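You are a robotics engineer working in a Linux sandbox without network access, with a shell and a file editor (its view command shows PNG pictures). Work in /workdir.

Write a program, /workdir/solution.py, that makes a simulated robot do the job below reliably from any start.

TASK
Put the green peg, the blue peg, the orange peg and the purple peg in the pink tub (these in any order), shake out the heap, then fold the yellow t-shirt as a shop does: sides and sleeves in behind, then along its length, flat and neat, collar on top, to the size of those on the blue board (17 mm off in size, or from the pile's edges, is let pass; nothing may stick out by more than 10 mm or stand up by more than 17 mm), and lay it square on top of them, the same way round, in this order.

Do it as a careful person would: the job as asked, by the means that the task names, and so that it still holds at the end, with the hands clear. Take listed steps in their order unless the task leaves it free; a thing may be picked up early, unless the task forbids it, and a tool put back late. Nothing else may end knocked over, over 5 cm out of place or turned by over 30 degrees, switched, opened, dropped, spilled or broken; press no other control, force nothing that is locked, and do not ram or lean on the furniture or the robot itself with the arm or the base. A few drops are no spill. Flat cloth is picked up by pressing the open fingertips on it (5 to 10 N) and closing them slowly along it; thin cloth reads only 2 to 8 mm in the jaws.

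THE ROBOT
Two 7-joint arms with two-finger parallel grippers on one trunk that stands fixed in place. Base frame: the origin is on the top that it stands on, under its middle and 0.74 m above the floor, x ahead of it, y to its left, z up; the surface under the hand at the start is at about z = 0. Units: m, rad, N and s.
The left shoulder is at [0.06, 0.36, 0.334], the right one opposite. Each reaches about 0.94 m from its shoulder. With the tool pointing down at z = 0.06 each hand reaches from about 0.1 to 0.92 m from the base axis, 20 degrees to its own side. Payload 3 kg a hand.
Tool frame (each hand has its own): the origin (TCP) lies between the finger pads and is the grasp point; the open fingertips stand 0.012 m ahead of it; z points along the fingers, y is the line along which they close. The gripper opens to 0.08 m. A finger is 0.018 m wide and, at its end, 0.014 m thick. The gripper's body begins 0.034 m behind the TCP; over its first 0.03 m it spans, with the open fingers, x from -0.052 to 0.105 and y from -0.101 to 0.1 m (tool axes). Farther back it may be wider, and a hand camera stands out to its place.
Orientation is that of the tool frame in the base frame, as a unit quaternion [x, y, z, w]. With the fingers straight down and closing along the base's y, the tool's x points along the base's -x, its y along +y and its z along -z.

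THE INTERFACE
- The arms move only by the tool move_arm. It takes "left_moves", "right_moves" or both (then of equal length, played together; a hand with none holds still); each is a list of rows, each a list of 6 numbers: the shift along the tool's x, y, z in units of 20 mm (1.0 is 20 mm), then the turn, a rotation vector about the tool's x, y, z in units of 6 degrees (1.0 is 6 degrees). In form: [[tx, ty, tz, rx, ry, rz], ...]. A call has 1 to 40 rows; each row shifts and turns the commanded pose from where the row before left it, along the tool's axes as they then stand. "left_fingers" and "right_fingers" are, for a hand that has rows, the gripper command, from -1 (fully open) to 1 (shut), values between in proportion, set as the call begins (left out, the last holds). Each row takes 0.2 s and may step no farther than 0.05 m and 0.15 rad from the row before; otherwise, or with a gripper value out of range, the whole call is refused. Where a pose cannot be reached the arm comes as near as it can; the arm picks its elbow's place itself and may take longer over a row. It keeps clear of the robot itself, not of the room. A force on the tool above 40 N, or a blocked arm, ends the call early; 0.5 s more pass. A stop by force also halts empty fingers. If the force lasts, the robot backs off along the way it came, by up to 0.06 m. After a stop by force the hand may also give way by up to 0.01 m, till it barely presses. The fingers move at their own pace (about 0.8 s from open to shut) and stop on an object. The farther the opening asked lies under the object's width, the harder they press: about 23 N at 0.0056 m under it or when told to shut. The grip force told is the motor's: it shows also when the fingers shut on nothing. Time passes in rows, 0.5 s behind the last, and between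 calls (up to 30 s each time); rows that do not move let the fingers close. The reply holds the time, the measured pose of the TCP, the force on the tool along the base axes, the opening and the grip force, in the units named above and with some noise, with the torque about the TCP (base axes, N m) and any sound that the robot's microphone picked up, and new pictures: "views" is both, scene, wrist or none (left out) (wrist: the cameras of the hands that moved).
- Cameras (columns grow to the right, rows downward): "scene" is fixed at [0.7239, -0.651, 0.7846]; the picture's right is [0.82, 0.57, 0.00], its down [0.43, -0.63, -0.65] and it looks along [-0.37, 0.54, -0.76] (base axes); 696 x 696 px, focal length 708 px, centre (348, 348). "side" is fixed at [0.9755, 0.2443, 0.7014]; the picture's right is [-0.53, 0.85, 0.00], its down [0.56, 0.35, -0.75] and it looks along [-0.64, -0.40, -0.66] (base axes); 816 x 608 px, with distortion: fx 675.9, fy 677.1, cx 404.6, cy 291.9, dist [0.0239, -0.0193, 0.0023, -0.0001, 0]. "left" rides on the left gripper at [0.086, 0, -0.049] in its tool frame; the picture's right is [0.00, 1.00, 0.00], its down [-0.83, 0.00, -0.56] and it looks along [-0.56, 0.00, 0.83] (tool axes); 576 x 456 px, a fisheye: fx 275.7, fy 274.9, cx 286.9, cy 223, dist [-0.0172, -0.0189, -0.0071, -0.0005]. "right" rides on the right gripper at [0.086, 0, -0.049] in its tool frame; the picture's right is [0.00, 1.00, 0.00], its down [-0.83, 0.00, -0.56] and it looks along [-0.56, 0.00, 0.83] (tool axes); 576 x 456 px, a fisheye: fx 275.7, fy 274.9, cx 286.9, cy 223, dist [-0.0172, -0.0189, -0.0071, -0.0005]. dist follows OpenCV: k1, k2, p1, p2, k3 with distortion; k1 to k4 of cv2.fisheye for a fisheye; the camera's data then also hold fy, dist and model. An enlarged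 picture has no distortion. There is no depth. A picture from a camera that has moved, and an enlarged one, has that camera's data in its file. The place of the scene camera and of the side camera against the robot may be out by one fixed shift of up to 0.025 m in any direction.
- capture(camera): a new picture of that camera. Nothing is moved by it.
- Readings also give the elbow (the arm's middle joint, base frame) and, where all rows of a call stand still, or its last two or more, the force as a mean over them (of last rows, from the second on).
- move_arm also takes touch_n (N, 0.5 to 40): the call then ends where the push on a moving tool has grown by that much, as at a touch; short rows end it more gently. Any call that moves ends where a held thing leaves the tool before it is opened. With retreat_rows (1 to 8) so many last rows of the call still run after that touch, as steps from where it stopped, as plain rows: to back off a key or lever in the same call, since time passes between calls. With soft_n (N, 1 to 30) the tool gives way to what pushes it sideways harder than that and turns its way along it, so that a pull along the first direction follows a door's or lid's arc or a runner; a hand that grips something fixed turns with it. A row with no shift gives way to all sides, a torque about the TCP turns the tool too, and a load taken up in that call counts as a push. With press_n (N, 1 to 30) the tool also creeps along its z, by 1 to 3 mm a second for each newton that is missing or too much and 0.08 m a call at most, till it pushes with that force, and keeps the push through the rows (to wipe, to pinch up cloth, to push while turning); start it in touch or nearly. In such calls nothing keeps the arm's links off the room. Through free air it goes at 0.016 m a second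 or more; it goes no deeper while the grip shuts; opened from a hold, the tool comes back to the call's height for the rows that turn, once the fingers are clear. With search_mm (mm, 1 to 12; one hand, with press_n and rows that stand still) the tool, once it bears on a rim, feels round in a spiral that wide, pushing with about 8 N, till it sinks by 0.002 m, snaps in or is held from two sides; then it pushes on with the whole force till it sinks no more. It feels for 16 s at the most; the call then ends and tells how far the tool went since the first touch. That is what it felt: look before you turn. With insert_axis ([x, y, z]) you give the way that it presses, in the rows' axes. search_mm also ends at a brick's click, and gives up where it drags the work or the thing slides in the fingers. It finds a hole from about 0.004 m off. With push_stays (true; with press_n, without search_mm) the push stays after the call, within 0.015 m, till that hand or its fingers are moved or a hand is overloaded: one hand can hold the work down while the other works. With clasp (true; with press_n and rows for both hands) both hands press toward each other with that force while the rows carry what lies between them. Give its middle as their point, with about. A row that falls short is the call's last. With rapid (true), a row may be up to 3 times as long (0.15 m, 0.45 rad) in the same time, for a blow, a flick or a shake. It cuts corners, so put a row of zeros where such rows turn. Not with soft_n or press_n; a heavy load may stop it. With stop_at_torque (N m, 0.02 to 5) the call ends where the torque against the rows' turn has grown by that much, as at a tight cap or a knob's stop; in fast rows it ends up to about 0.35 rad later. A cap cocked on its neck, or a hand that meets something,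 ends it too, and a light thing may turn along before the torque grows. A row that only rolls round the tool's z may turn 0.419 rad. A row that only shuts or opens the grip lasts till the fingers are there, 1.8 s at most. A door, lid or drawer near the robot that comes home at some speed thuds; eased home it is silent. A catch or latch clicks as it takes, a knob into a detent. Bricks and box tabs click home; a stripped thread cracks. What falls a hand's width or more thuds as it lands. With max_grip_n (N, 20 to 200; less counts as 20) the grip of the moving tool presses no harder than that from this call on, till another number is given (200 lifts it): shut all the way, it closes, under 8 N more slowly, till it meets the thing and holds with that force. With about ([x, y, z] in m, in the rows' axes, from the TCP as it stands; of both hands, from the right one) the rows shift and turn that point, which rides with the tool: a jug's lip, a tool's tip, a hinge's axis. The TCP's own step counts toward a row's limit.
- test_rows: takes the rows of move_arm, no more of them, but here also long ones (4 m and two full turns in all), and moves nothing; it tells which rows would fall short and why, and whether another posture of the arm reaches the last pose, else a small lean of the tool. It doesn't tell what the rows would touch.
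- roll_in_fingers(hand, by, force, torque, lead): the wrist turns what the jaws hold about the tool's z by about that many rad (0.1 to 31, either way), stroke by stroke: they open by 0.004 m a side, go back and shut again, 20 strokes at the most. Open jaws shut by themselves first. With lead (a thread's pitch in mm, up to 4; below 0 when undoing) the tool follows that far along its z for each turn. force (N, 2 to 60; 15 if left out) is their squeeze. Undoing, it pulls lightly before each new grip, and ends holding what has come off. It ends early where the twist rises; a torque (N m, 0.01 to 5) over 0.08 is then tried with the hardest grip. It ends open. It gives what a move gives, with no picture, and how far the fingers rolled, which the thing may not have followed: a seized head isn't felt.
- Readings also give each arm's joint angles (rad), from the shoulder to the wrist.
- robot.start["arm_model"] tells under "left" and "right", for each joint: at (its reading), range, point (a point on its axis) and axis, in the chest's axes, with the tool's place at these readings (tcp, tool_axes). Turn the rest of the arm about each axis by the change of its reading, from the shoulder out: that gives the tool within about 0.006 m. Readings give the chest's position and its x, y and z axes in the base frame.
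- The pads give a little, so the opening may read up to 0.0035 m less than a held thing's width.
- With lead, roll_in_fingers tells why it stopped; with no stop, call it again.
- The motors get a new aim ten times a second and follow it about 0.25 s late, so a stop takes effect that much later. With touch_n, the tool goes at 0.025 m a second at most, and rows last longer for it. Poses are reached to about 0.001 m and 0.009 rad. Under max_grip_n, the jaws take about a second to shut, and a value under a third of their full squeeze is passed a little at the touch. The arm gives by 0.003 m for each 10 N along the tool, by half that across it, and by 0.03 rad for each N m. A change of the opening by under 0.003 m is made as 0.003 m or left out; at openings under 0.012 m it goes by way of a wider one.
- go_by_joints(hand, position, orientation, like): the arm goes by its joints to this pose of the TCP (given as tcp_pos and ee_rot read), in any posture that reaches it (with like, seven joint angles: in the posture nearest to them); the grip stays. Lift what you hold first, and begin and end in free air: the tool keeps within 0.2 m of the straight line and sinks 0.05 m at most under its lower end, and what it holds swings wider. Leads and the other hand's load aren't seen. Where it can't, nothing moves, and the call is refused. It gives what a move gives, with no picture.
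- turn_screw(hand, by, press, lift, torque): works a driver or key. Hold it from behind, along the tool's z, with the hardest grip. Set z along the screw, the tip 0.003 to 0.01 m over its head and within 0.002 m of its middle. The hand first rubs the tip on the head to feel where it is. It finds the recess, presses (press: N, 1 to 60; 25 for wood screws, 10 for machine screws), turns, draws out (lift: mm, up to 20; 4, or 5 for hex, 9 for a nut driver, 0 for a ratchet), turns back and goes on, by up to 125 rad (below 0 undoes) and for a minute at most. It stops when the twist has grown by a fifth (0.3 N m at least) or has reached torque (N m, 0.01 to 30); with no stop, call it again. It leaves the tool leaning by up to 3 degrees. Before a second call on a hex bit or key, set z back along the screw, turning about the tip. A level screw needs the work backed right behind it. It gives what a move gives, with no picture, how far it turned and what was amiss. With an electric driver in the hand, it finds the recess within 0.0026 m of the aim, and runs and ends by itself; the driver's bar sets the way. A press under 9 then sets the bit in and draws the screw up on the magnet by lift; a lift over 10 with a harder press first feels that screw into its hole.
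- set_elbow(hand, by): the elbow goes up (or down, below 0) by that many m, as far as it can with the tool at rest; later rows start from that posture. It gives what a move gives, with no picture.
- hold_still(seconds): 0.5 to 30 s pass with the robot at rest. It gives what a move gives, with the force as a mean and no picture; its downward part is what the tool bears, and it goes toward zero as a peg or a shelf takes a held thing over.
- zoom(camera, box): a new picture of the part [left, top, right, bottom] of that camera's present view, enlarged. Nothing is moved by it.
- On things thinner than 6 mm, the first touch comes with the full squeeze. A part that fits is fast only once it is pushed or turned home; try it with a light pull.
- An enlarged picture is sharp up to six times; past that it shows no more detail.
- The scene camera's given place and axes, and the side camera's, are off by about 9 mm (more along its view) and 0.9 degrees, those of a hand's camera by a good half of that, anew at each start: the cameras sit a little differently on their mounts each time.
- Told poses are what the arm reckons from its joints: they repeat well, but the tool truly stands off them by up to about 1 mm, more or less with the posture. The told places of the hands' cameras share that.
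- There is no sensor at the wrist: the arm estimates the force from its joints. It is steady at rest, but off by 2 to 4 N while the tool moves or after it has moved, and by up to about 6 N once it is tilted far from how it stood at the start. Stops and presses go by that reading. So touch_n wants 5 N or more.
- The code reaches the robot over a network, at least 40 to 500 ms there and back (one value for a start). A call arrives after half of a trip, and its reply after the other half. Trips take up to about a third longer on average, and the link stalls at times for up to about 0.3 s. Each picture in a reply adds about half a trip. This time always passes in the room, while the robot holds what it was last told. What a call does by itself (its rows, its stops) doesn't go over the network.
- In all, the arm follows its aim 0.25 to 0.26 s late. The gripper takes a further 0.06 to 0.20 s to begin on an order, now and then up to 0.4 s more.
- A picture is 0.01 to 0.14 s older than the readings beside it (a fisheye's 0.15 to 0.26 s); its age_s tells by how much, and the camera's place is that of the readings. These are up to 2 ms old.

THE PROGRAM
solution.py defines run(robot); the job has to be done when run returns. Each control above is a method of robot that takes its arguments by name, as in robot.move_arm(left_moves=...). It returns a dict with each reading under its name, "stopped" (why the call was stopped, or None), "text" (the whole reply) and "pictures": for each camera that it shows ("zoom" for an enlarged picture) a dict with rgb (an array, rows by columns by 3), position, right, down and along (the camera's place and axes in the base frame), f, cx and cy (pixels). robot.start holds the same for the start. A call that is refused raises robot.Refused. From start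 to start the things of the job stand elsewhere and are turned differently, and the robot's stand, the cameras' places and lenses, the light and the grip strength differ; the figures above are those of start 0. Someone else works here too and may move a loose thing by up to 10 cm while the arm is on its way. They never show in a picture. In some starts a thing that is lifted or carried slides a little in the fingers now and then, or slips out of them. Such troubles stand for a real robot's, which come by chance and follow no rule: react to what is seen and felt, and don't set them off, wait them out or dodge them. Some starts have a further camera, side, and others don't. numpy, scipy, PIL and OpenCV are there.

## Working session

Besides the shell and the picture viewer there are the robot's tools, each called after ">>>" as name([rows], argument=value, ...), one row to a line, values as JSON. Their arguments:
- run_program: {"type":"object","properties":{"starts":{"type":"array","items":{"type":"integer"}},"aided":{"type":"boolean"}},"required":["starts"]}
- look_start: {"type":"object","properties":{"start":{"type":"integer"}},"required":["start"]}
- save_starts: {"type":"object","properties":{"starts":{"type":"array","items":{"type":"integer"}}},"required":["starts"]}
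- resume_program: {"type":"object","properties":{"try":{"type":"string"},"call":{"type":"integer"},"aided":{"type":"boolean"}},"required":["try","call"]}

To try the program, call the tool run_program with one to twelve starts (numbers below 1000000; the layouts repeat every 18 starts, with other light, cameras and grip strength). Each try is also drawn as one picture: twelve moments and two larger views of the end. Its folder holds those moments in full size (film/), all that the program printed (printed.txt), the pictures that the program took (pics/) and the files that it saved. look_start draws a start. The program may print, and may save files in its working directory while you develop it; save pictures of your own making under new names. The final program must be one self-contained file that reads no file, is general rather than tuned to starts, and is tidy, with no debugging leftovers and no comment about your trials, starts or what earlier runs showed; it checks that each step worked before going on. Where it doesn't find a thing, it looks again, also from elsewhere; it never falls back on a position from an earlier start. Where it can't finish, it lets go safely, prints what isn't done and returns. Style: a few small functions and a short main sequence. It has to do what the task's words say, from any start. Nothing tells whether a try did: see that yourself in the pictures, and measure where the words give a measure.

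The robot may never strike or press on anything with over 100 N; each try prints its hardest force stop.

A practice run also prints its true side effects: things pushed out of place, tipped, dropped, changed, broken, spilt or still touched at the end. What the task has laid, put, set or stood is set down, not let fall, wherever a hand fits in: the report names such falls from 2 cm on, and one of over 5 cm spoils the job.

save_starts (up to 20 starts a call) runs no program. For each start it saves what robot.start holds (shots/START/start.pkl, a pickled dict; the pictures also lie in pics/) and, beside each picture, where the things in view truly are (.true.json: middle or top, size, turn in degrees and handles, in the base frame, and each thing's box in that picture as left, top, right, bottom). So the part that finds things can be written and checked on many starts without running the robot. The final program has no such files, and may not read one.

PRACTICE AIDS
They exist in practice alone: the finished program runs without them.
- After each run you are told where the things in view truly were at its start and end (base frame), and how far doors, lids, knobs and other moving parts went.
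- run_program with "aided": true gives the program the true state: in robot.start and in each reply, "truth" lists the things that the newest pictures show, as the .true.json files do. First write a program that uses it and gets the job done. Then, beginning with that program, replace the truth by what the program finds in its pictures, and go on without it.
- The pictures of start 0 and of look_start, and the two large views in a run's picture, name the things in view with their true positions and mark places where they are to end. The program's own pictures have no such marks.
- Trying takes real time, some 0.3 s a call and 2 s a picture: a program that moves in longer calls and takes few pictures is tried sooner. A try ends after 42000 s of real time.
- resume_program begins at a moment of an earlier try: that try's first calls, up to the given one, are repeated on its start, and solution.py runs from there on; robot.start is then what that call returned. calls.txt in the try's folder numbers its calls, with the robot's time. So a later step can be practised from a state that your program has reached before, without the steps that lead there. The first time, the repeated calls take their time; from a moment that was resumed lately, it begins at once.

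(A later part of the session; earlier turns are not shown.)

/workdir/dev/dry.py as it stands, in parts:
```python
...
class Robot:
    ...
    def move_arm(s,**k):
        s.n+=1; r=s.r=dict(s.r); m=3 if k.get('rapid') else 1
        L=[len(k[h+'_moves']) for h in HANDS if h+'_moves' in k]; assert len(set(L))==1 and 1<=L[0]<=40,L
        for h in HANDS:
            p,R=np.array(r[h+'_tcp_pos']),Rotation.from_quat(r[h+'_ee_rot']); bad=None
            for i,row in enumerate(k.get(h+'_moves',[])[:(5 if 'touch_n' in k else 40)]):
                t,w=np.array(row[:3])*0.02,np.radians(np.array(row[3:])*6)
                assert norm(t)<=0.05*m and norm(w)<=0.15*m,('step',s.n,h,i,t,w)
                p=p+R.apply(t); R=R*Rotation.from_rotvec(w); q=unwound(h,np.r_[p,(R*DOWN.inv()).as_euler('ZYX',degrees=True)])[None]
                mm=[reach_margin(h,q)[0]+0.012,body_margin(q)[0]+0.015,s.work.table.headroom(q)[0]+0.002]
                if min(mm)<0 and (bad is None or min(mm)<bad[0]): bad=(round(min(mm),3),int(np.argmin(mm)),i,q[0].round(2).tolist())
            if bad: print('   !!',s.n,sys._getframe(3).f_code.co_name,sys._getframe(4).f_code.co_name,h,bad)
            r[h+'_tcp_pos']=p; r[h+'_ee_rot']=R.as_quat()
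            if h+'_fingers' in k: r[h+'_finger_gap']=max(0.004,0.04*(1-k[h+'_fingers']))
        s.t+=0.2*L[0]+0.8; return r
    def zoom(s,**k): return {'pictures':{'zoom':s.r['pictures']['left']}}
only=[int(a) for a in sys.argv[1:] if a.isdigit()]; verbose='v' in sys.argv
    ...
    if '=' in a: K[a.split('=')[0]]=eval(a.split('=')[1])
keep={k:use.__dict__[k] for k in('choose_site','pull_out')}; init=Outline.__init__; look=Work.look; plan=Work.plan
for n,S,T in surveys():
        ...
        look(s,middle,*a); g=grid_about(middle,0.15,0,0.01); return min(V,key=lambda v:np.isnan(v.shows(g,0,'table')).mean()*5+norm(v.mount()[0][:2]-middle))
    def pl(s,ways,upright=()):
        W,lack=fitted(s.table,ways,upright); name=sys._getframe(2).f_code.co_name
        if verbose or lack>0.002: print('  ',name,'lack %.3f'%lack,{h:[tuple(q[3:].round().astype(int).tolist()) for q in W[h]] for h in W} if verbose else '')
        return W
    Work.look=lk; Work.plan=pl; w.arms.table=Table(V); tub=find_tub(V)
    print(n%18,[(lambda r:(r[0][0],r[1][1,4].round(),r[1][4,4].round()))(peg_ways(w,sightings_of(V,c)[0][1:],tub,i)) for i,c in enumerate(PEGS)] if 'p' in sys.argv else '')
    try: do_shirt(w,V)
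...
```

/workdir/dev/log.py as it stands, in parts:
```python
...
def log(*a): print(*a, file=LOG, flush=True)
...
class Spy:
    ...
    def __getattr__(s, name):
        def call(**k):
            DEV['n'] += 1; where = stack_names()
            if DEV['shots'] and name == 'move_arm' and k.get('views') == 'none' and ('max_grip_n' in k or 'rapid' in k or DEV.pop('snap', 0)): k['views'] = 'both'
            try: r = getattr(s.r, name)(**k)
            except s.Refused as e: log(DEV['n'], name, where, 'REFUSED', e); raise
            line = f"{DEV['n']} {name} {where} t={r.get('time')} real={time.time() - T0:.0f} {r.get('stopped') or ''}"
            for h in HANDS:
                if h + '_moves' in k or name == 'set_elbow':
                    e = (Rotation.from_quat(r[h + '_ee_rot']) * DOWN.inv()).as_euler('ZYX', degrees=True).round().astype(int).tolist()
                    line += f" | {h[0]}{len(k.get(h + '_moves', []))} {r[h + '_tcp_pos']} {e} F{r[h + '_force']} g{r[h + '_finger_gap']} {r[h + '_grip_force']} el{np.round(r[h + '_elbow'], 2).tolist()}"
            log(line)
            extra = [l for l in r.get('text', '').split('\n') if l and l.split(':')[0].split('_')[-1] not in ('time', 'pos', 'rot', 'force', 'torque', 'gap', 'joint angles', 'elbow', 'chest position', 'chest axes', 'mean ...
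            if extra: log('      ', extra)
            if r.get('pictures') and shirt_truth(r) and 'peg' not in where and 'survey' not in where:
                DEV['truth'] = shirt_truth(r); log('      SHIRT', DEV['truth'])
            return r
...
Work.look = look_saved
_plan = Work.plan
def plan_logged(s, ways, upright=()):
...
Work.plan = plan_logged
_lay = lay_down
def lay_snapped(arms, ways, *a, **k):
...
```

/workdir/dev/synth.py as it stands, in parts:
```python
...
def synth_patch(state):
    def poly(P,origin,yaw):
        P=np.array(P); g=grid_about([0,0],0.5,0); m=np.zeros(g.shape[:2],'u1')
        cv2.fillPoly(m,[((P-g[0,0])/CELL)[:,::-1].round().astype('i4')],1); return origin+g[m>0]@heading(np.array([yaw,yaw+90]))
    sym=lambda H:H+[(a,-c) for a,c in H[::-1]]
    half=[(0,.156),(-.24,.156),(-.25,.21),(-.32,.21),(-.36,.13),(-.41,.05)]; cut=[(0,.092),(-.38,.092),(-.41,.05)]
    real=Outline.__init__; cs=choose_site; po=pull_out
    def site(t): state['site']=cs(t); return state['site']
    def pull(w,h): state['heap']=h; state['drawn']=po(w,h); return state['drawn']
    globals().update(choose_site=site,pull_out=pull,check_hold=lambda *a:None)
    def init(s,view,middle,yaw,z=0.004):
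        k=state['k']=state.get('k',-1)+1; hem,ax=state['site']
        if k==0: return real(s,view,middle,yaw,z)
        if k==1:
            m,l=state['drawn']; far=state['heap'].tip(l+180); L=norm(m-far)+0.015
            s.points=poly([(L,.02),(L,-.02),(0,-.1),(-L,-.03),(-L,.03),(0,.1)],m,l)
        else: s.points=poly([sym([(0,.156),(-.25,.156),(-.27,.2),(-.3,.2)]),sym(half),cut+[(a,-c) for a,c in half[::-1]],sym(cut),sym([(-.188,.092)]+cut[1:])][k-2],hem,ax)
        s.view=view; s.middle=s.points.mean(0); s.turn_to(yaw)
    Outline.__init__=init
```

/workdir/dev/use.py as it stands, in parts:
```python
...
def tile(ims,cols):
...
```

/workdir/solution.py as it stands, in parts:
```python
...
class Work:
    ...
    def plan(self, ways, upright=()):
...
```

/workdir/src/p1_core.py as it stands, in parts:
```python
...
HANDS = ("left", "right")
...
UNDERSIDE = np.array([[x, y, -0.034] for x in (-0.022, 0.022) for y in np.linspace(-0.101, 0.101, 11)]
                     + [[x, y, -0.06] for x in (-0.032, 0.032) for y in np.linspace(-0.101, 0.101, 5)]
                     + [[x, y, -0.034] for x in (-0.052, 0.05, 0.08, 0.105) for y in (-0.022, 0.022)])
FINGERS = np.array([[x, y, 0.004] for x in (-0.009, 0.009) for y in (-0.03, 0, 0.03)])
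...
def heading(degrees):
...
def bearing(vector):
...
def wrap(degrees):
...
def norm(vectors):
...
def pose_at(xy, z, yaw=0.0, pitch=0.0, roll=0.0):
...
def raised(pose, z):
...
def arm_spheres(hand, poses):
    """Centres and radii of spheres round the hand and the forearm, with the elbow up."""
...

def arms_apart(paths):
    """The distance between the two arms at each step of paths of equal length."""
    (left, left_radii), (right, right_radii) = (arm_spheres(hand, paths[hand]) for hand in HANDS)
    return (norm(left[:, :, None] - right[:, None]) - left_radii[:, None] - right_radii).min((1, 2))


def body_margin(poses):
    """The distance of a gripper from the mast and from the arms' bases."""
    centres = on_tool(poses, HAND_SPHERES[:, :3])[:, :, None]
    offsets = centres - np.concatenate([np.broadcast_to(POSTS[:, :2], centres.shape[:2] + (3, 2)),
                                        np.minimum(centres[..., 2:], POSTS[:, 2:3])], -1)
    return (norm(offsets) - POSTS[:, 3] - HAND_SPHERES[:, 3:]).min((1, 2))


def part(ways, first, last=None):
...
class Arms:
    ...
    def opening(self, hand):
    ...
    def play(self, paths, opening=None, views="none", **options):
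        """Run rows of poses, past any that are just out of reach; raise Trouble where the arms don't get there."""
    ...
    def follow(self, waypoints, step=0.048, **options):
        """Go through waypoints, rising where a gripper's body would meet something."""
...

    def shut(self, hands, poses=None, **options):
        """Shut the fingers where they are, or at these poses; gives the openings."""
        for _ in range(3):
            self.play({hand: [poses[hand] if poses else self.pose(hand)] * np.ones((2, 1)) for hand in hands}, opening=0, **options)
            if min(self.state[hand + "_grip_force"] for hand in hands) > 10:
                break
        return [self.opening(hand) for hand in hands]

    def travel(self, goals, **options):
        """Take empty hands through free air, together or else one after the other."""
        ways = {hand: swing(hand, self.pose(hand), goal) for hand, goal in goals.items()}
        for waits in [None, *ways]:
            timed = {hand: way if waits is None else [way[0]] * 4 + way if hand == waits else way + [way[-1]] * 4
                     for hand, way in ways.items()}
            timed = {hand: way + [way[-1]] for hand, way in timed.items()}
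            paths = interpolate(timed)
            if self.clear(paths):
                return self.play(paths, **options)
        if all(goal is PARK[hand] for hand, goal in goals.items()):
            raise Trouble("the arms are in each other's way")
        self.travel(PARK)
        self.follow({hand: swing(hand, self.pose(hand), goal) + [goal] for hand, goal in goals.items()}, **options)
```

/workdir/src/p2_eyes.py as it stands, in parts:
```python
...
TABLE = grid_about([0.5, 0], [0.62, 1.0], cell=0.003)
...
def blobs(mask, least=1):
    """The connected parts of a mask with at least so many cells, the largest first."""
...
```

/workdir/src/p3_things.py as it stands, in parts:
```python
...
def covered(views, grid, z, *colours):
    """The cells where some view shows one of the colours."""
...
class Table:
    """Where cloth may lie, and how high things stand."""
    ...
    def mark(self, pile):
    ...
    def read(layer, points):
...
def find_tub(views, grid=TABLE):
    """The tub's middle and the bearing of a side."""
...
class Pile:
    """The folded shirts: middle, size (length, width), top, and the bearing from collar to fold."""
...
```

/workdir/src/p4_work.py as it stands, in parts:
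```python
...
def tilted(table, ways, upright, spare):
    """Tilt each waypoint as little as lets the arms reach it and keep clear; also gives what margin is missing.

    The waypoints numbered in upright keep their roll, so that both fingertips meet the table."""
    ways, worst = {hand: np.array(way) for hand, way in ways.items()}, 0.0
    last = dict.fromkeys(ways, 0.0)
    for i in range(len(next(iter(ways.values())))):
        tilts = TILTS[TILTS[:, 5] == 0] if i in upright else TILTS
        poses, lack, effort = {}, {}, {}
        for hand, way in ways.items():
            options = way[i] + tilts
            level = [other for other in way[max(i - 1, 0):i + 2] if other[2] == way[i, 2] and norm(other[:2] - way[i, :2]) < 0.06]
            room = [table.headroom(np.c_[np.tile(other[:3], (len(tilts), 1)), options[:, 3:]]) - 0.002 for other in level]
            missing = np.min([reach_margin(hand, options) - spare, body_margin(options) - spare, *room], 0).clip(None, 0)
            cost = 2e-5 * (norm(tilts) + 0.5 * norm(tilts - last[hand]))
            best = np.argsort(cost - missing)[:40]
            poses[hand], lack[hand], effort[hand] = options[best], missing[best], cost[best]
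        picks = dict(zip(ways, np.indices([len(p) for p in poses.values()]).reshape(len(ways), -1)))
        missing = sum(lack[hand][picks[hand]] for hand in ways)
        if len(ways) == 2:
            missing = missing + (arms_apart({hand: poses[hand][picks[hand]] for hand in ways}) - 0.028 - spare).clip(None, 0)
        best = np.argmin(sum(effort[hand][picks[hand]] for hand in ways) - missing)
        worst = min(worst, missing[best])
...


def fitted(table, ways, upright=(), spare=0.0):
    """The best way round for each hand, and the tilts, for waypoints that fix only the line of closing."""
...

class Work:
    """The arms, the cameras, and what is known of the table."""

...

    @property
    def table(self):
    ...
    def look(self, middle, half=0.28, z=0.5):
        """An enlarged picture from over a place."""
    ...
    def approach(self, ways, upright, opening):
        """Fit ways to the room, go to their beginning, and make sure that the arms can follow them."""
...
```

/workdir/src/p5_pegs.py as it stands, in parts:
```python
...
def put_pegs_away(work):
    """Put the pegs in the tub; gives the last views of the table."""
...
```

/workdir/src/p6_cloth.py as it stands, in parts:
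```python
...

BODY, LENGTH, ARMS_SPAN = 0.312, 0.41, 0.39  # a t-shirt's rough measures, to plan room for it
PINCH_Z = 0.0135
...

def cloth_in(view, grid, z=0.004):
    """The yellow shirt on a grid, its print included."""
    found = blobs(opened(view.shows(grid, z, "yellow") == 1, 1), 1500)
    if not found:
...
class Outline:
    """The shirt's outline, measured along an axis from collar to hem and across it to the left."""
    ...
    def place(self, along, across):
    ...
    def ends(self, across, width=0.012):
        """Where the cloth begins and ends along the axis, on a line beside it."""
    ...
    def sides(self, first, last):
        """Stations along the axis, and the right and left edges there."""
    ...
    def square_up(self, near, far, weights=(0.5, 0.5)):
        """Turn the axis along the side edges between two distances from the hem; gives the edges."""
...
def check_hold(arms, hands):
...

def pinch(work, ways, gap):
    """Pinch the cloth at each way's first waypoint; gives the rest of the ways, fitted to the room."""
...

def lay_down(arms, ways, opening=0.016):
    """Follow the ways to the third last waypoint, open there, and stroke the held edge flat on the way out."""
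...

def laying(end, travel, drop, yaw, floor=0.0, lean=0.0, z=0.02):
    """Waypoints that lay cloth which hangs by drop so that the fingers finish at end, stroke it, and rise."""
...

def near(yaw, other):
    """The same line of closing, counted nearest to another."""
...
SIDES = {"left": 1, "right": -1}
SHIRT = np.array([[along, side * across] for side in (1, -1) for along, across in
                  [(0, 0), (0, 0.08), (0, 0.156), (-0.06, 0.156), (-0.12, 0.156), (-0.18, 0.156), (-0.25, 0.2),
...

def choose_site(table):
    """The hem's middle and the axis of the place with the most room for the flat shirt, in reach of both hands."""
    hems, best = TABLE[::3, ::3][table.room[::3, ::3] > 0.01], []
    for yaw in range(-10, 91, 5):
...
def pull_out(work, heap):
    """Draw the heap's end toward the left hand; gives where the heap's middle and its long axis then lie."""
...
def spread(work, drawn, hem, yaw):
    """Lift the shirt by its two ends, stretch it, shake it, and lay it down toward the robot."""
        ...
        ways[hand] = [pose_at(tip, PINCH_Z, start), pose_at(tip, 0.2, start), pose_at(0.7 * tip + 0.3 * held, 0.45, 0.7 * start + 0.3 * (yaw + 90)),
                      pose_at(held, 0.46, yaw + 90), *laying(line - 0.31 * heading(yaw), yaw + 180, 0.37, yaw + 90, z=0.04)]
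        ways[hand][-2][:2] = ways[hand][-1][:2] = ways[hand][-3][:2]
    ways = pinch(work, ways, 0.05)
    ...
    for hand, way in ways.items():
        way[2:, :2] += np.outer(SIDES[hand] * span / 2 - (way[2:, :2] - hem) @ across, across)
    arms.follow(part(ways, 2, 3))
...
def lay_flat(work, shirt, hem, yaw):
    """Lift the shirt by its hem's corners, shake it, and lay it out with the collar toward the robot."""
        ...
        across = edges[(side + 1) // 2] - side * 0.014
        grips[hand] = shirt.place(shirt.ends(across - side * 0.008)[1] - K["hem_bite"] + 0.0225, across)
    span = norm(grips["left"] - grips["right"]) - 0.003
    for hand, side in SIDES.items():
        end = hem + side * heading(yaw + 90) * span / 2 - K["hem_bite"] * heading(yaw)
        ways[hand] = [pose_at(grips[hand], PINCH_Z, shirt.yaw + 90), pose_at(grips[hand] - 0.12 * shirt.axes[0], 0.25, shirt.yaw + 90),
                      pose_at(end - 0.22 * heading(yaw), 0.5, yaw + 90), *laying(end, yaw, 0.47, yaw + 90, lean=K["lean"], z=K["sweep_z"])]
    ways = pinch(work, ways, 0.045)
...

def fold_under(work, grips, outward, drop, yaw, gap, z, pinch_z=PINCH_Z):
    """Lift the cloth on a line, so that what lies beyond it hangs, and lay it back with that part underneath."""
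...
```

```bash
cd /workdir; python3 - <<'E'
def sub(f,a,b,c=1):
    s=open(f).read(); assert a in s,(f,a); open(f,'w').write(s.replace(a,b,c))
def between(f,a,b,new):
    s=open(f).read(); i=s.index(a); j=s.index(b,i) if b else len(s); open(f,'w').write(s[:i]+new+s[j:])
f='src/p1_core.py'
between(f,'    def shut(self','    def travel(self','''    def shut(self, hands, sink=0.0, **options):
        """Shut the fingers and wait for their grip; gives the openings."""
        for depth in (sink, 0, 0):
            self.play({hand: self.pose(hand) - [[0, 0, depth, 0, 0, 0]] * np.ones((2, 1)) for hand in hands}, opening=0, **options)
            if min(self.state[hand + "_grip_force"] for hand in hands) > 10:
                break
        return [self.opening(hand) for hand in hands]

''')
f='src/p6_cloth.py'
between(f,'BODY, LENGTH','\n\ndef cloth_in','''ARMS_SPAN = 0.39
PINCH_Z = 0.0135
K = dict(len_gap=0.055, len_bite=0.016, len_z=0.033, roll=20, bite=0.035, gap=0.045, lean=50)
''')
between(f,'def pinch(','def lay_down','''def pinch(work, ways, gap, press=False):
    """Pinch the cloth at each way's first waypoint; gives the rest of the ways, fitted to the room."""
    arms = work.arms
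    ways = work.approach({hand: [raised(way[0], way[0][2] + 0.1), *way] for hand, way in ways.items()}, (1,), gap)
    for way in ways.values():
        way[1, 2] += 0.012 * (np.cos(np.radians(way[1, 4])) - 1) + 0.009 * abs(np.sin(np.radians(way[1, 4])))
    arms.follow({hand: [way[1] + [0, 0, rise, 0, 0, 0] for rise in (0.03, 0.012, 0.004, 0)] for hand, way in ways.items()})
    if press:
        arms.play({hand: np.tile(arms.pose(hand), (8, 1)) for hand in ways}, press_n=8)
        arms.shut(ways, max_grip_n=25, press_n=8)
    else:
        arms.shut(ways, 0.0015, max_grip_n=25)
    check_hold(arms, ways)
    return part(ways, 2)


''')
between(f,'def laying(','def near(','''def leaning(yaw, toward, lean):
    """Yaw, pitch and roll of a hand whose body leans toward a bearing."""
    return np.r_[yaw, lean * heading(yaw - toward)]


def laying(end, travel, drop, yaw, z, lean=25.0, floor=0.0):
    """Waypoints that lay cloth which hangs by drop so that the fingers finish at end, stroke it, and rise."""
    way = [pose_at(end - heading(travel) * (h - z), floor + h, yaw) for h in np.linspace(drop, 0.06, 3 if drop > 0.2 else 2)]
    beyond, tilt = end + 0.045 * heading(travel), leaning(yaw, travel, lean)
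    return way + [pose_at(end, floor + z, *tilt), pose_at(beyond, floor + z, *tilt), pose_at(beyond, floor + 0.12, yaw)]


''')
between(f,'SHIRT = np','\n\ndef choose_site','''# A t-shirt's rough outline, from the middle of its hem, and where the hands will work on it.
SHIRT = np.array([[along, side * across] for side in (1, -1) for along, across in
                  [(0, 0), (0, 0.08), (0, 0.156), (-0.06, 0.156), (-0.12, 0.156), (-0.18, 0.156), (-0.27, 0.2),
                   (-0.33, 0.2), (-0.39, 0.125), (-0.44, 0.055), (-0.15, 0.06), (-0.3, 0.08)]])
STANCES = [((-0.44, 0.14, 0.5), (-0.44, -0.14, 0.5)), ((0, 0.14, 0.02), (0, -0.14, 0.02)),
           ((0, 0.09, 0.02), (-0.395, 0.09, 0.02)), ((0, -0.09, 0.02), (-0.395, -0.09, 0.02))]
''')
sub(f,'''*laying(line - 0.31 * heading(yaw), yaw + 180, 0.37, yaw + 90, z=0.04)]
        ways[hand][-2][:2] = ways[hand][-1][:2] = ways[hand][-3][:2]''','''*laying(line - 0.31 * heading(yaw), yaw + 180, 0.37, yaw + 90, 0.04, 0)]
        for pose in ways[hand][-3:]:
            pose[:2] = hem + side * 0.165 * across - 0.31 * heading(yaw)''')
sub(f,'''        way[2:, :2] += np.outer(SIDES[hand] * span / 2 - (way[2:, :2] - hem) @ across, across)''',
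'''        way[2:-4, :2] += np.outer(SIDES[hand] * span / 2 - (way[2:-4, :2] - hem) @ across, across)''')
sub(f,'- K["hem_bite"] + 0.0225','- 0.0035')
sub(f,'K["hem_bite"] * heading(yaw)','0.026 * heading(yaw)')
sub(f,'yaw + 90, lean=K["lean"], z=K["sweep_z"])]','yaw + 90, 0.023)]')
between(f,'def fold_under(',None,'''def under_ways(grips, outward, drop, yaw, gap, z, shift=0.0, pinch_z=PINCH_Z):
    """Ways that lift the cloth on a line, so that what lies beyond it hangs, and lay it back with that part underneath."""
    return {hand: [pose_at(grip, pinch_z, yaw), pose_at(grip - 0.015 * heading(outward), 0.06, yaw),
                   *laying(grip + (shift + 0.003 - gap / 2) * heading(outward), outward, drop, yaw, z)]
            for hand, grip in grips.items()}


def side_ways(shirt, side, at_hem, at_shoulder, shift=0.0):
    """Ways that fold a side in behind, on the line through two places across the shirt."""
    grips = {"left": shirt.place(shirt.ends(at_hem)[1] - 0.014, at_hem),
             "right": shirt.place(shirt.ends(at_shoulder)[0] + 0.02, at_shoulder)}
    return under_ways(grips, shirt.yaw + 90 * side, 0.16, shirt.yaw, 0.055, 0.026, shift)


def fold_first_side(work, shirt):
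    """Fold the side that has more room, and draw the shirt that way if the other needs it; gives the side."""
    middle, options = shirt.square_up(0.03, 0.2).mean(), []
    for shift, side in itertools.product(np.arange(0, 0.045, 0.01), (1, -1)):
        first = side_ways(shirt, side, middle + side * 0.084, middle + side * 0.09, shift)
        second = side_ways(shirt, -side, middle - side * 0.084, middle - side * 0.09)
        second = {hand: [way[0] + np.r_[side * (shift - 0.005) * shirt.axes[1], 0, 0, 0, 0]] for hand, way in second.items()}
        options.append((max(fitted(work.table, ways, (0,))[1] for ways in (first, second)) + 0.02 * shift, side, first))
        if options[-1][0] < 0.004:
            break
    _, side, ways = min(options, key=lambda option: option[0])
    lay_down(work.arms, pinch(work, ways, 0.055))
    return side


def fold_second_side(work, shirt, side):
    """Fold the other side to the pile's width."""
    done = (1 - side) // 2
    shirt.square_up(0.01, 0.4, np.eye(2)[done])
    hem = np.percentile(shirt.along, 99)
    at_hem, at_shoulder = (np.median(shirt.sides(hem - far, hem - far + 0.04)[1][:, done]) for far in (0.05, 0.4))
    lay_down(work.arms, pinch(work, side_ways(shirt, side, at_hem + side * 0.174, at_shoulder + side * 0.184), 0.055))


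def fold_length(work, strip, length):
    """Fold what lies more than a length from the collar in behind."""
    line = np.percentile(strip.along, 0.02) + length
    edges = np.median(strip.sides(line - 0.02, line + 0.02)[1], 0)
    grips = {"left": strip.place(line, edges[1] - K["len_bite"]), "right": strip.place(line, edges[0] + K["len_bite"])}
    ways = under_ways(grips, strip.yaw, length + 0.035, strip.yaw + 90, K["len_gap"], K["len_z"], 0.0, 0.026)
    for way in ways.values():
        for pose in way[2:4]:
            pose[:2] -= 0.015 * heading(strip.yaw)
    lay_down(work.arms, pinch(work, ways, K["len_gap"], press=True), 0.022)


def stack(work, packet, pile):
    """Lift the folded shirt by the middle of its fold and lay it on the pile."""
    across = np.median(packet.sides(*np.percentile(packet.along, [30, 90]))[1].mean(1))
    collar, fold = np.percentile(packet.along, 0.02), packet.ends(across)[1]
    grip, yaw = packet.place(fold - K["bite"] + K["gap"] / 2, across), packet.yaw + wrap(pile.yaw - packet.yaw) + 90
    end = pile.middle + ((fold - collar) / 2 - 0.025) * heading(pile.yaw)
    lay = laying(end, pile.yaw, fold - collar + 0.01, yaw, 0.034, K["lean"], pile.top)
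    for pose, share in zip(lay, (0.4, 0.5, 0.8)):
        pose[3:] = leaning(yaw, pile.yaw, share * K["lean"])
    for pose in lay[:2]:
        pose[:2] -= 0.015 * heading(pile.yaw)
    way = [pose_at(grip, 0.036 - 0.0003 * K["roll"], *leaning(packet.yaw + 90, packet.yaw, K["roll"])),
           pose_at(grip - 0.04 * packet.axes[0], 0.1, packet.yaw + 90), pose_at(grip - 0.16 * packet.axes[0], 0.33, packet.yaw + 90),
           pose_at(lay[0][:2] + 0.05 * packet.axes[0] - 0.1 * packet.axes[1], 0.33, yaw), raised(lay[0], 0.32), *lay]
    hand = min(HANDS, key=lambda hand: fitted(work.table, {hand: way}, (0,))[1])
    lay_down(work.arms, pinch(work, {hand: way}, K["gap"], press=True), 0.028)


def do_shirt(work, views):
    work.arms.table = Table(views, np.vstack([UNDERSIDE, FINGERS]))
    pile = Pile(views)
    work.table.mark(pile)
    hem, yaw = choose_site(work.table)
    middle = TABLE[blobs(covered(views, TABLE, 0.02, "yellow"))[0]].mean(0)
    middle, line = pull_out(work, Outline(work.look(middle, 0.2, 0.45), middle, 0))
    spread(work, Outline(work.look(middle), middle, line), hem, yaw)
    middle = hem - 0.22 * heading(yaw)
    lay_flat(work, Outline(work.look(middle), middle, yaw), hem, yaw)
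    shirt = Outline(work.look(middle), middle, yaw)
    side = fold_first_side(work, shirt)
    shirt = Outline(work.look(middle), middle, shirt.yaw)
    fold_second_side(work, shirt, -side)
    strip = Outline(work.look(middle), middle, shirt.yaw)
    strip.square_up(0.03, 0.38)
    fold_length(work, strip, 0.23)
    pile = Pile(views + [work.look(pile.middle, 0.2, 0.42)])
    middle = strip.middle - 0.1 * strip.axes[0]
    packet = Outline(work.look(middle, 0.2, 0.42), middle, strip.yaw, 0.01)
    packet.square_up(0.02, 0.17)
    stack(work, packet, pile)
    work.look(pile.middle, 0.2, 0.42)


def run(robot):
    work = Work(robot)
    do_shirt(work, put_pegs_away(work))
''')
f='dev/log.py'
between(f,'_plan = Work.plan','_lay = lay_down','''_app = Work.approach
def plan_logged(s, ways, upright, opening):
    W = _app(s, ways, upright, opening); log('   PLAN lack %.3f' % tilted(s.table, W, upright, 0)[1])
    for h in W: log('      ', h, [[*q[:3].round(3).tolist(), *q[3:].round().astype(int).tolist()] for q in W[h]])
    return W
Work.approach = plan_logged
''')
sub(f,"if h + '_moves' in k or name == 'set_elbow':","if h + '_moves' in k and name == 'move_arm':")
f='dev/dry.py'
sub(f,"    def zoom(s","    def test_rows(s,**k):\n        assert all(len(v)<=40 and norm(np.array(v)[:,:3]).sum()*0.02<4 for v in k.values()); return {'text':''}\n    def zoom(s")
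sub(f,"r=s.r=dict(s.r);","r=s.r=dict(s.r); r['text']='';")
sub(f,"r[h+'_finger_gap']=max(0.004,0.04*(1-k[h+'_fingers']))","r[h+'_finger_gap']=max(0.004,0.04*(1-k[h+'_fingers'])); r[h+'_grip_force']=30*(k[h+'_fingers']==1)")
sub(f,"plan=Work.plan","plan=Work.approach")
between(f,"    def pl(s","    print(n%18",'''    def pl(s,ways,upright,opening):
        W,lack=fitted(s.table,ways,upright); name=sys._getframe(2).f_code.co_name
        if verbose or lack>0.002: print('  ',name,'lack %.3f'%lack,{h:[tuple(q[3:].round().astype(int).tolist()) for q in W[h]] for h in W} if verbose else '')
        return plan(s,ways,upright,opening)
    Work.look=lk; Work.approach=pl; w.arms.table=Table(V,UNDERSIDE); tub=find_tub(V)
''')
f='dev/synth.py'
sub(f,"half=[(0,.156),(-.24,.156),(-.25,.21),(-.32,.21),(-.36,.13),(-.41,.05)]; cut=[(0,.092),(-.38,.092),(-.41,.05)]","half=[(0,.156),(-.26,.156),(-.27,.2),(-.33,.2),(-.39,.125),(-.446,.055)]; cut=[(0,.092),(-.42,.092),(-.446,.055)]")
sub(f,"sym([(-.188,.092)]+cut[1:])][k-2],hem,ax)","sym([(-.218,.092)]+cut[1:])][k-2]*np.array([1,state.get('side',1)]),hem+state.get('shift',0),ax)")
sub(f,"    globals().update(choose_site","""    ff=fold_first_side; pn=pinch
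    def first(w,sh):
        state['side']=ff(w,sh); W=state['ways']['left']; state['shift']=(W[-3][:2]-W[0][:2])+0.0245*state['side']*sh.axes[1]
        print('   first side',state['side'],'shift %.3f'%norm(state['shift'])); return state['side']
    def pin(w,ways,*a,**k): state['ways']=ways; return pn(w,ways,*a,**k)
    globals().update(fold_first_side=first,pinch=pin,choose_site""")
sub('dev/dry.py',"('choose_site','pull_out')","('choose_site','pull_out','fold_first_side','pinch')")
sub('dev/dry.py',"name=sys._getframe(2).f_code.co_name","name=sys._getframe(3).f_code.co_name")
E
cd dev; time python3 dry.py 2>&1 | cut -c1-200
```

```text
0 
   TROUBLE a place is out of reach ['<module>', 'do_shirt', 'spread', 'follow', 'play']
   calls 14 time 37
1 
   TROUBLE a place is out of reach ['<module>', 'do_shirt', 'spread', 'follow', 'play']
   calls 14 time 42
2 
   TROUBLE a place is out of reach ['<module>', 'do_shirt', 'spread', 'follow', 'play']
   calls 14 time 37
3 
   TROUBLE a place is out of reach ['<module>', 'do_shirt', 'spread', 'follow', 'play']
   calls 14 time 38
4 
   TROUBLE a place is out of reach ['<module>', 'do_shirt', 'spread', 'follow', 'play']
   calls 14 time 38
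5 
   !! 13 spread do_shirt right (np.float64(-0.003), 0, 1, [0.25, -0.25, 0.11, 81.94, 25.0, 0.0])
   TROUBLE a place is out of reach ['<module>', 'do_shirt', 'spread', 'follow', 'play']
   calls 14 time 39
6 
   TROUBLE a place is out of reach ['<module>', 'do_shirt', 'spread', 'follow', 'play']
   calls 14 time 37
7 
   TROUBLE a place is out of reach ['<module>', 'do_shirt', 'spread', 'follow', 'play']
   calls 14 time 37
8 
   TROUBLE a place is out of reach ['<module>', 'do_shirt', 'spread', 'follow', 'play']
   calls 14 time 37
9 
   TROUBLE a place is out of reach ['<module>', 'do_shirt', 'spread', 'follow', 'play']
   calls 14 time 37
11 
   TROUBLE a place is out of reach ['<module>', 'do_shirt', 'spread', 'follow', 'play']
   calls 14 time 38
12 
   TROUBLE a place is out of reach ['<module>', 'do_shirt', 'spread', 'follow', 'play']
   calls 14 time 37
real	3m16.445s
user	3m15.263s
sys	0m1.727s
```

```bash
cd /workdir/dev; sed -i "s/r\['text'\]='';/r['text']=''; r['stopped']='touch' if 'touch_n' in k else None;/" dry.py; python3 -m cProfile -o p.out dry.py 0 v 2>&1 | cut -c1-330; python3 -c "
import pstats; pstats.Stats('p.out').sort_stats('cumtime').print_stats(22)" | cut -c1-150 | tail -26
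```

```text
0 
   pull_out lack 0.000 {'right': [(-8, 0, 0), (-8, 0, 0), (-8, 0, 0), (-41, 0, 0), (-74, 0, 0), (-74, 0, 0), (-74, 0, 0), (-74, 0, 0)]}
   spread lack 0.001 {'left': [(-58, 0, 0), (-58, 0, 0), (-58, 0, 0), (-53, 0, 0), (-40, 0, 0), (-40, 0, 0), (-40, 0, 0), (-40, 0, 0), (-40, 0, 0), (-40, 0, 0), (-40, 0, 0)], 'right': [(122, 0, 0), (122, 0, 0), (122, 0, 0), (127, 0, 0), (140, 0, 0), (140, 5, -10), (140, 0, 0), (140, 0, 0), (140, 0, 0), (140, 0, 0), (140, 0, 0)]}
   lay_flat lack 0.001 {'left': [(-40, 0, 0), (-40, 5, 0), (-40, 0, 0), (-40, 0, 0), (-40, 0, 0), (-40, 0, 0), (-40, 0, 0), (-40, 10, -25), (-40, 10, -25), (-40, 0, 0)], 'right': [(140, 0, 0), (140, 0, 0), (140, 0, 0), (140, 0, 0), (140, 0, 0), (140, 0, 0), (140, 0, 0), (140, 0, 15), (140, 10, 5), (140, 0, 0)]}
   fold_first_side lack 0.001 {'left': [(-130, 0, 0), (-130, 0, 0), (-130, 0, 0), (-130, 0, 0), (-130, 0, 0), (-130, -15, 5), (-130, -15, 5), (-130, 0, 0)], 'right': [(50, 0, 0), (50, 0, 0), (50, 0, 0), (50, 0, 0), (50, 0, 0), (50, 0, -25), (50, 0, -25), (50, 0, 0)]}
   first side 1 shift 0.000
   fold_second_side lack 0.001 {'left': [(-130, 0, 0), (-130, 0, 0), (-130, 0, 0), (-130, 0, 0), (-130, 0, 0), (-130, 0, -25), (-130, 0, -25), (-130, 0, 0)], 'right': [(50, 0, 0), (50, 0, 0), (50, 0, 0), (50, 0, 0), (50, 0, 0), (50, 0, 5), (50, 0, 5), (50, 0, 0)]}
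   fold_length lack 0.004 {'left': [(-40, -5, 0), (-40, -5, 0), (-40, -5, 0), (-40, -5, 0), (-40, -5, 0), (-40, -5, 0), (-40, -5, -25), (-40, -5, -25), (-40, -5, 0)], 'right': [(140, -25, 0), (140, -25, 0), (140, -25, 0), (140, -25, 0), (140, -25, 0), (140, -25, 0), (140, -25, 15), (140, -25, 15), (140, -25, -10)]}
   stack lack 0.000 {'left': [(-40, 0, -20), (-40, 0, -20), (-40, 0, 0), (-40, 0, 0), (-46, 0, 0), (-46, 5, -20), (-46, 5, -20), (-46, 10, -35), (-46, 0, -40), (-46, 0, -50), (-46, 0, -50), (-46, 0, 0)]}
   calls 66 time 181

   ncalls  tottime  percall  cumtime  percall filename:lineno(function)
    530/1    0.030    0.000   33.044   33.044 {built-in method builtins.exec}
        1    0.003    0.003   33.044   33.044 dry.py:1(<module>)
        1    0.001    0.001   28.025   28.025 <string>:987(do_shirt)
       20    0.004    0.000   19.249    0.962 <string>:516(fitted)
       64    0.170    0.003   19.228    0.300 <string>:487(tilted)
        7    0.000    0.000   17.874    2.553 <string>:16(pin)
        7    0.001    0.000   17.874    2.553 <string>:775(pinch)
        7    0.001    0.000   17.786    2.541 dry.py:35(pl)
      648    3.483    0.005   17.431    0.027 <string>:114(arms_apart)
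      235    3.836    0.016    9.486    0.040 <string>:296(shows)
        7    0.000    0.000    9.170    1.310 <string>:580(approach)
     1944    0.007    0.000    8.841    0.005 <string>:116(<genexpr>)
     1296    0.408    0.000    8.834    0.007 <string>:103(arm_spheres)
     9662    7.793    0.001    7.882    0.001 <string>:69(rotation)
        8    0.023    0.003    7.300    0.913 <string>:388(covered)
     5857    0.345    0.000    6.149    0.001 <string>:73(on_tool)
    23728    0.054    0.000    6.123    0.000 <string>:53(norm)
        2    0.023    0.012    5.989    2.994 <string>:410(__init__)
    38820    5.163    0.000    5.163    0.000 {method 'reduce' of 'numpy.ufunc' objects}
        1    0.000    0.000    4.887    4.887 <string>:13(first)
        1    0.000    0.000    4.887    4.887 <string>:933(fold_first_side)
```

```bash
cd /workdir; cat > dev/ed.py <<'E'
import os; os.chdir('/workdir')
def sub(f,a,b,c=1):
    s=open(f).read(); assert a in s,(f,a); open(f,'w').write(s.replace(a,b,c))
def between(f,a,b,new):
    s=open(f).read(); i=s.index(a); j=s.index(b,i) if b else len(s); open(f,'w').write(s[:i]+new+s[j:])
P1,P2,P3,P4,P5,P6='src/p1_core.py','src/p2_eyes.py','src/p3_things.py','src/p4_work.py','src/p5_pegs.py','src/p6_cloth.py'
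E
PYTHONPATH=dev python3 - <<'E'
from ed import *
between(P1,'def arms_apart','def body_margin','''def arms_apart(paths, crosswise=False):
    """The distance between the two arms at each step of their paths, or for each pair of a left and a right pose."""
    (left, left_radii), (right, right_radii) = (arm_spheres(hand, paths[hand]) for hand in HANDS)
    left = left[:, None] if crosswise else left
    squares = norm(left)[..., None] ** 2 + norm(right)[..., None, :] ** 2 - 2 * left @ right.swapaxes(1, 2)
    return (np.sqrt(abs(squares)) - left_radii[:, None] - right_radii).min((-1, -2))


''')
sub(P4,"(arms_apart({hand: poses[hand][picks[hand]] for hand in ways}) - 0.028 - spare)","(arms_apart(poses, True)[picks[\"left\"], picks[\"right\"]] - 0.028 - spare)")
sub(P4,"cost = 2e-5 * (norm(tilts) + 0.5 * norm(tilts - last[hand]))","cost = 2e-5 * (norm(tilts) + 0.5 * norm(tilts - last[hand]) + norm(tilts) ** 2 / 40)")
sub(P4,"[:40]","[:50]")
sub(P4,'''class Work:''','''def best_hand(table, way):
    """The hand that follows a way with the most to spare."""
    return min(HANDS, key=lambda hand: fitted(table, {hand: way}, (0,), 0.03)[1])


class Work:''')
sub(P6,"    hand = min(HANDS, key=lambda hand: fitted(work.table, {hand: way}, (0,))[1])\n    lay_down(work.arms, pinch(work, {hand: way}, 0.05), 0.04)","    lay_down(work.arms, pinch(work, {best_hand(work.table, way): way}, 0.05), 0.04)")
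sub(P6,"    hand = min(HANDS, key=lambda hand: fitted(work.table, {hand: way}, (0,))[1])\n    lay_down(work.arms, pinch(work, {hand: way}, K","    lay_down(work.arms, pinch(work, {best_hand(work.table, way): way}, K")
E
cd dev; (python3 dry.py 0 1 2 3 4 5 v > o1.txt 2>&1 &  python3 dry.py 6 7 8 9 11 12 v > o2.txt 2>&1; wait); cat o1.txt o2.txt | grep -v "pull_out lack 0.00[0-2]\|spread lack 0.00[0-2]\|lay_flat lack 0.00[0-2]\|side lack 0.00[0-2]" | sed 's/, /,/g' | cut -c1-330
```

```text
0 
   first side 1 shift 0.000
   fold_length lack 0.004 {'left': [(-40,-5,0),(-40,-5,0),(-40,-5,0),(-40,-5,0),(-40,-5,0),(-40,-5,0),(-40,-10,-25),(-40,-10,-25),(-40,-5,0)],'right': [(140,-25,0),(140,-25,0),(140,-25,0),(140,-25,0),(140,-25,0),(140,-25,0),(140,-25,25),(140,-25,25),(140,-25,0)]}
   stack lack 0.001 {'left': [(-40,0,-20),(-40,0,-20),(-40,0,0),(-40,0,0),(-46,0,0),(-46,5,-20),(-46,5,-20),(-46,10,-25),(-46,0,-40),(-46,0,-50),(-46,0,-50),(-46,0,0)]}
   calls 66 time 181
1 
   first side 1 shift 0.000
   fold_length lack 0.004 {'left': [(-40,-5,0),(-40,-5,0),(-40,-5,0),(-40,-10,-30),(-40,-15,-10),(-40,-15,-10),(-40,-20,-25),(-40,-20,-25),(-40,-20,0)],'right': [(140,-25,0),(140,-25,0),(140,-25,0),(140,-15,0),(140,-15,0),(140,-15,0),(140,-15,25),(140,-15,25),(140,-15,0)]}
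   stack lack 0.001 {'right': [(140,0,20),(140,0,20),(140,0,0),(140,0,0),(152,0,0),(152,0,20),(152,0,20),(152,-10,25),(152,-5,30),(152,0,20),(152,0,10),(152,0,0)]}
   calls 66 time 183
2 
   first side 1 shift 0.000
   fold_length lack 0.004 {'left': [(-50,-5,0),(-50,-5,0),(-50,-5,0),(-50,-10,-10),(-50,-10,-10),(-50,-10,-10),(-50,-15,-25),(-50,-15,-25),(-50,-15,0)],'right': [(130,-25,0),(130,-25,0),(130,-25,0),(130,-20,0),(130,-20,0),(130,-20,0),(130,-20,25),(130,-20,25),(130,-20,0)]}
   stack lack 0.001 {'right': [(130,0,20),(130,0,20),(130,0,0),(130,0,0),(125,0,0),(125,0,20),(125,0,20),(125,0,25),(125,-5,40),(125,0,30),(125,0,20),(125,0,0)]}
   calls 66 time 178
3 
   first side 1 shift 0.020
   fold_length lack 0.004 {'left': [(-45,-5,0),(-45,-5,0),(-45,-5,0),(-45,-15,-20),(-45,-10,0),(-45,-10,0),(-45,0,-25),(-45,0,-25),(-45,-5,0)],'right': [(135,-25,0),(135,-25,0),(135,-25,0),(135,-25,10),(135,-20,10),(135,-20,10),(135,-30,15),(135,-30,15),(135,-25,0)]}
   stack lack 0.000 {'right': [(135,0,20),(135,0,20),(135,0,0),(135,0,0),(117,0,0),(117,15,30),(117,15,30),(117,0,25),(117,0,40),(117,0,50),(117,0,50),(117,0,0)]}
   calls 66 time 184
4 
   first side 1 shift 0.000
   fold_length lack 0.004 {'left': [(-45,-5,0),(-45,-5,0),(-45,-5,0),(-45,-30,-30),(-45,-20,-10),(-45,-20,-10),(-45,-20,-25),(-45,-20,-25),(-45,-20,0)],'right': [(135,-25,0),(135,-25,0),(135,-25,0),(135,-5,10),(135,-10,0),(135,-10,0),(135,-15,25),(135,-15,25),(135,-15,0)]}
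   stack lack 0.001 {'right': [(135,0,20),(135,0,20),(135,0,0),(135,0,0),(120,0,0),(120,20,40),(120,20,40),(120,0,25),(120,0,40),(120,0,50),(120,0,50),(120,0,0)]}
   calls 66 time 180
5 
   !! 13 spread do_shirt right (np.float64(-0.005),0,1,[0.25,-0.25,0.11,81.94,20.0,5.0])
   first side 1 shift 0.000
   fold_length lack 0.050 {'left': [(-100,-5,0),(-100,-5,0),(-100,-5,0),(-100,-35,-40),(-100,-30,-20),(-100,-25,-10),(-100,-25,-25),(-100,-25,-25),(-100,-25,0)],'right': [(80,-25,0),(80,-25,0),(80,-25,0),(80,-10,0),(80,0,0),(80,-5,0),(80,-10,25),(80,-10,25),(80,-5,0)]}
   !! 53 lay_down fold_length left (np.float64(-0.031),1,9,[0.16,0.35,0.27,-100.0,-35.0,-40.0])
   stack lack 0.000 {'left': [(-100,0,-20),(-100,0,-20),(-100,0,0),(-100,5,0),(-108,0,0),(-108,0,-20),(-108,0,-20),(-108,0,-25),(-108,0,-40),(-108,0,-50),(-108,0,-40),(-108,0,0)]}
   !! 63 lay_down stack left (np.float64(-0.001),0,5,[0.31,0.24,0.2,-100.0,2.14,0.0])
   calls 67 time 185
6 
   first side 1 shift 0.000
   fold_length lack 0.004 {'left': [(-45,-5,0),(-45,-5,0),(-45,-5,0),(-45,-20,-20),(-45,-15,-10),(-45,-15,-10),(-45,-20,-25),(-45,-20,-25),(-45,-20,0)],'right': [(135,-25,0),(135,-25,0),(135,-25,0),(135,-20,0),(135,-15,0),(135,-15,0),(135,-15,25),(135,-15,25),(135,-15,0)]}
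   stack lack 0.000 {'left': [(-45,0,-20),(-45,0,-20),(-45,0,0),(-45,0,0),(-43,0,0),(-43,0,-20),(-43,5,-20),(-43,10,-35),(-43,0,-40),(-43,0,-50),(-43,0,-50),(-43,0,0)]}
   calls 66 time 181
7 
   first side 1 shift 0.000
   fold_length lack 0.004 {'left': [(-50,-5,0),(-50,-5,0),(-50,-5,0),(-50,-15,-10),(-50,-15,-10),(-50,-15,-10),(-50,-20,-25),(-50,-20,-25),(-50,-20,0)],'right': [(130,-25,0),(130,-25,0),(130,-25,0),(130,-20,10),(130,-15,0),(130,-15,0),(130,-15,25),(130,-15,25),(130,-15,0)]}
   stack lack 0.000 {'left': [(-50,0,-20),(-50,0,-20),(-50,0,0),(-50,0,0),(-48,0,0),(-48,0,-20),(-48,5,-20),(-48,10,-25),(-48,0,-40),(-48,0,-50),(-48,0,-50),(-48,0,0)]}
   calls 66 time 181
8 
   first side 1 shift 0.000
   fold_length lack 0.004 {'left': [(-50,-5,0),(-50,-5,0),(-50,-5,0),(-50,-25,-20),(-50,-15,0),(-50,-15,0),(-50,-15,-25),(-50,-15,-25),(-50,-15,0)],'right': [(130,-25,0),(130,-25,0),(130,-25,0),(130,-15,20),(130,-15,10),(130,-15,10),(130,-20,25),(130,-20,25),(130,-20,0)]}
   stack lack 0.000 {'right': [(130,0,20),(130,0,20),(130,0,0),(130,0,0),(115,-10,0),(115,10,30),(115,10,30),(115,0,25),(115,0,40),(115,0,50),(115,0,50),(115,0,0)]}
   !! 62 lay_down stack right (np.float64(-0.003),1,19,[0.1,0.08,0.32,115.46,2.0,18.0])
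   calls 66 time 183
9 
   first side 1 shift 0.000
   fold_length lack 0.004 {'left': [(-40,-5,0),(-40,-5,0),(-40,-5,0),(-40,-25,-10),(-40,-25,-10),(-40,-25,-10),(-40,-25,-25),(-40,-25,-25),(-40,-25,0)],'right': [(140,-25,0),(140,-25,0),(140,-25,0),(140,-5,0),(140,-5,0),(140,-5,0),(140,-10,25),(140,-10,25),(140,-5,0)]}
   stack lack 0.001 {'left': [(-40,0,-20),(-40,0,-20),(-40,0,0),(-40,0,0),(-43,0,0),(-43,15,-20),(-43,20,-20),(-43,20,-25),(-43,0,-40),(-43,0,-50),(-43,0,-50),(-43,5,0)]}
   calls 66 time 180
11 
   first side 1 shift 0.000
   fold_length lack 0.004 {'left': [(-40,-5,0),(-40,-5,0),(-40,-5,0),(-40,-10,-30),(-40,-15,-10),(-40,-15,-10),(-40,-10,-25),(-40,-10,-25),(-40,-5,0)],'right': [(140,-25,0),(140,-25,0),(140,-25,0),(140,-15,0),(140,-15,0),(140,-15,0),(140,-25,25),(140,-25,25),(140,-25,0)]}
   stack lack 0.001 {'left': [(-40,0,-20),(-40,0,-20),(-40,0,0),(-40,0,0),(-20,0,0),(-20,0,-20),(-20,5,-20),(-20,25,-15),(-20,25,-40),(-20,20,-50),(-20,0,-50),(-20,25,0)]}
   !! 62 lay_down stack left (np.float64(-0.003),0,26,[0.22,0.22,0.16,-19.8,25.0,-27.5])
   !! 65 lay_down stack left (np.float64(-0.005),0,3,[0.26,0.34,0.14,-19.8,10.71,-28.57])
   calls 66 time 181
12 
   first side 1 shift 0.000
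   fold_length lack 0.005 {'left': [(-35,-20,10),(-35,-25,0),(-35,-20,10),(-35,-10,-30),(-35,-20,-10),(-35,-20,-10),(-35,-25,-25),(-35,-25,-25),(-35,-20,10)],'right': [(-35,20,0),(-35,20,0),(-35,20,0),(-35,25,10),(-35,20,0),(-35,20,0),(-35,20,-25),(-35,20,-25),(-35,20,0)]}
   stack lack 0.000 {'left': [(-35,0,-20),(-35,0,-20),(-35,0,0),(-35,0,0),(-49,0,0),(-49,0,-20),(-49,5,-20),(-49,15,-25),(-49,0,-40),(-49,0,-50),(-49,0,-50),(-49,5,0)]}
   calls 66 time 179
```

```bash
cd /workdir/dev; cat > t_ap.py <<'E'
from use import *
c=np.array([0.38,-0.06]); v=heading(140)
for d in (0.152,0.16):
  for pl,pr in ((-15,-15),(-5,-25),(-20,-20),(-25,-5),(-10,-20)):
    P={'left':pose_at(c+v*d/2,0.026,-40,pl)[None],'right':pose_at(c-v*d/2,0.026,140,pr)[None]}
    (a,ra),(b,rb)=(arm_spheres(h,P[h]) for h in HANDS); D=norm(a[0][:,None]-b[0])-ra[:,None]-rb
    print(d,pl,pr,D.min().round(4),np.unravel_index(D.argmin(),D.shape),arms_apart(P))
E
python3 t_ap.py
```

```text
0.152 -15 -15 0.0272 (np.int64(11), np.int64(11)) [0.02724556]
0.152 -5 -25 0.0282 (np.int64(11), np.int64(11)) [0.02820492]
0.152 -20 -20 0.0519 (np.int64(11), np.int64(11)) [0.05192089]
0.152 -25 -5 0.0282 (np.int64(11), np.int64(11)) [0.02820492]
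0.152 -10 -20 0.0275 (np.int64(11), np.int64(11)) [0.02748666]
0.16 -15 -15 0.0352 (np.int64(11), np.int64(11)) [0.03524556]
0.16 -5 -25 0.0362 (np.int64(11), np.int64(11)) [0.03618568]
0.16 -20 -20 0.0599 (np.int64(11), np.int64(11)) [0.05992089]
0.16 -25 -5 0.0362 (np.int64(11), np.int64(11)) [0.03618568]
0.16 -10 -20 0.0355 (np.int64(11), np.int64(11)) [0.03548175]
```

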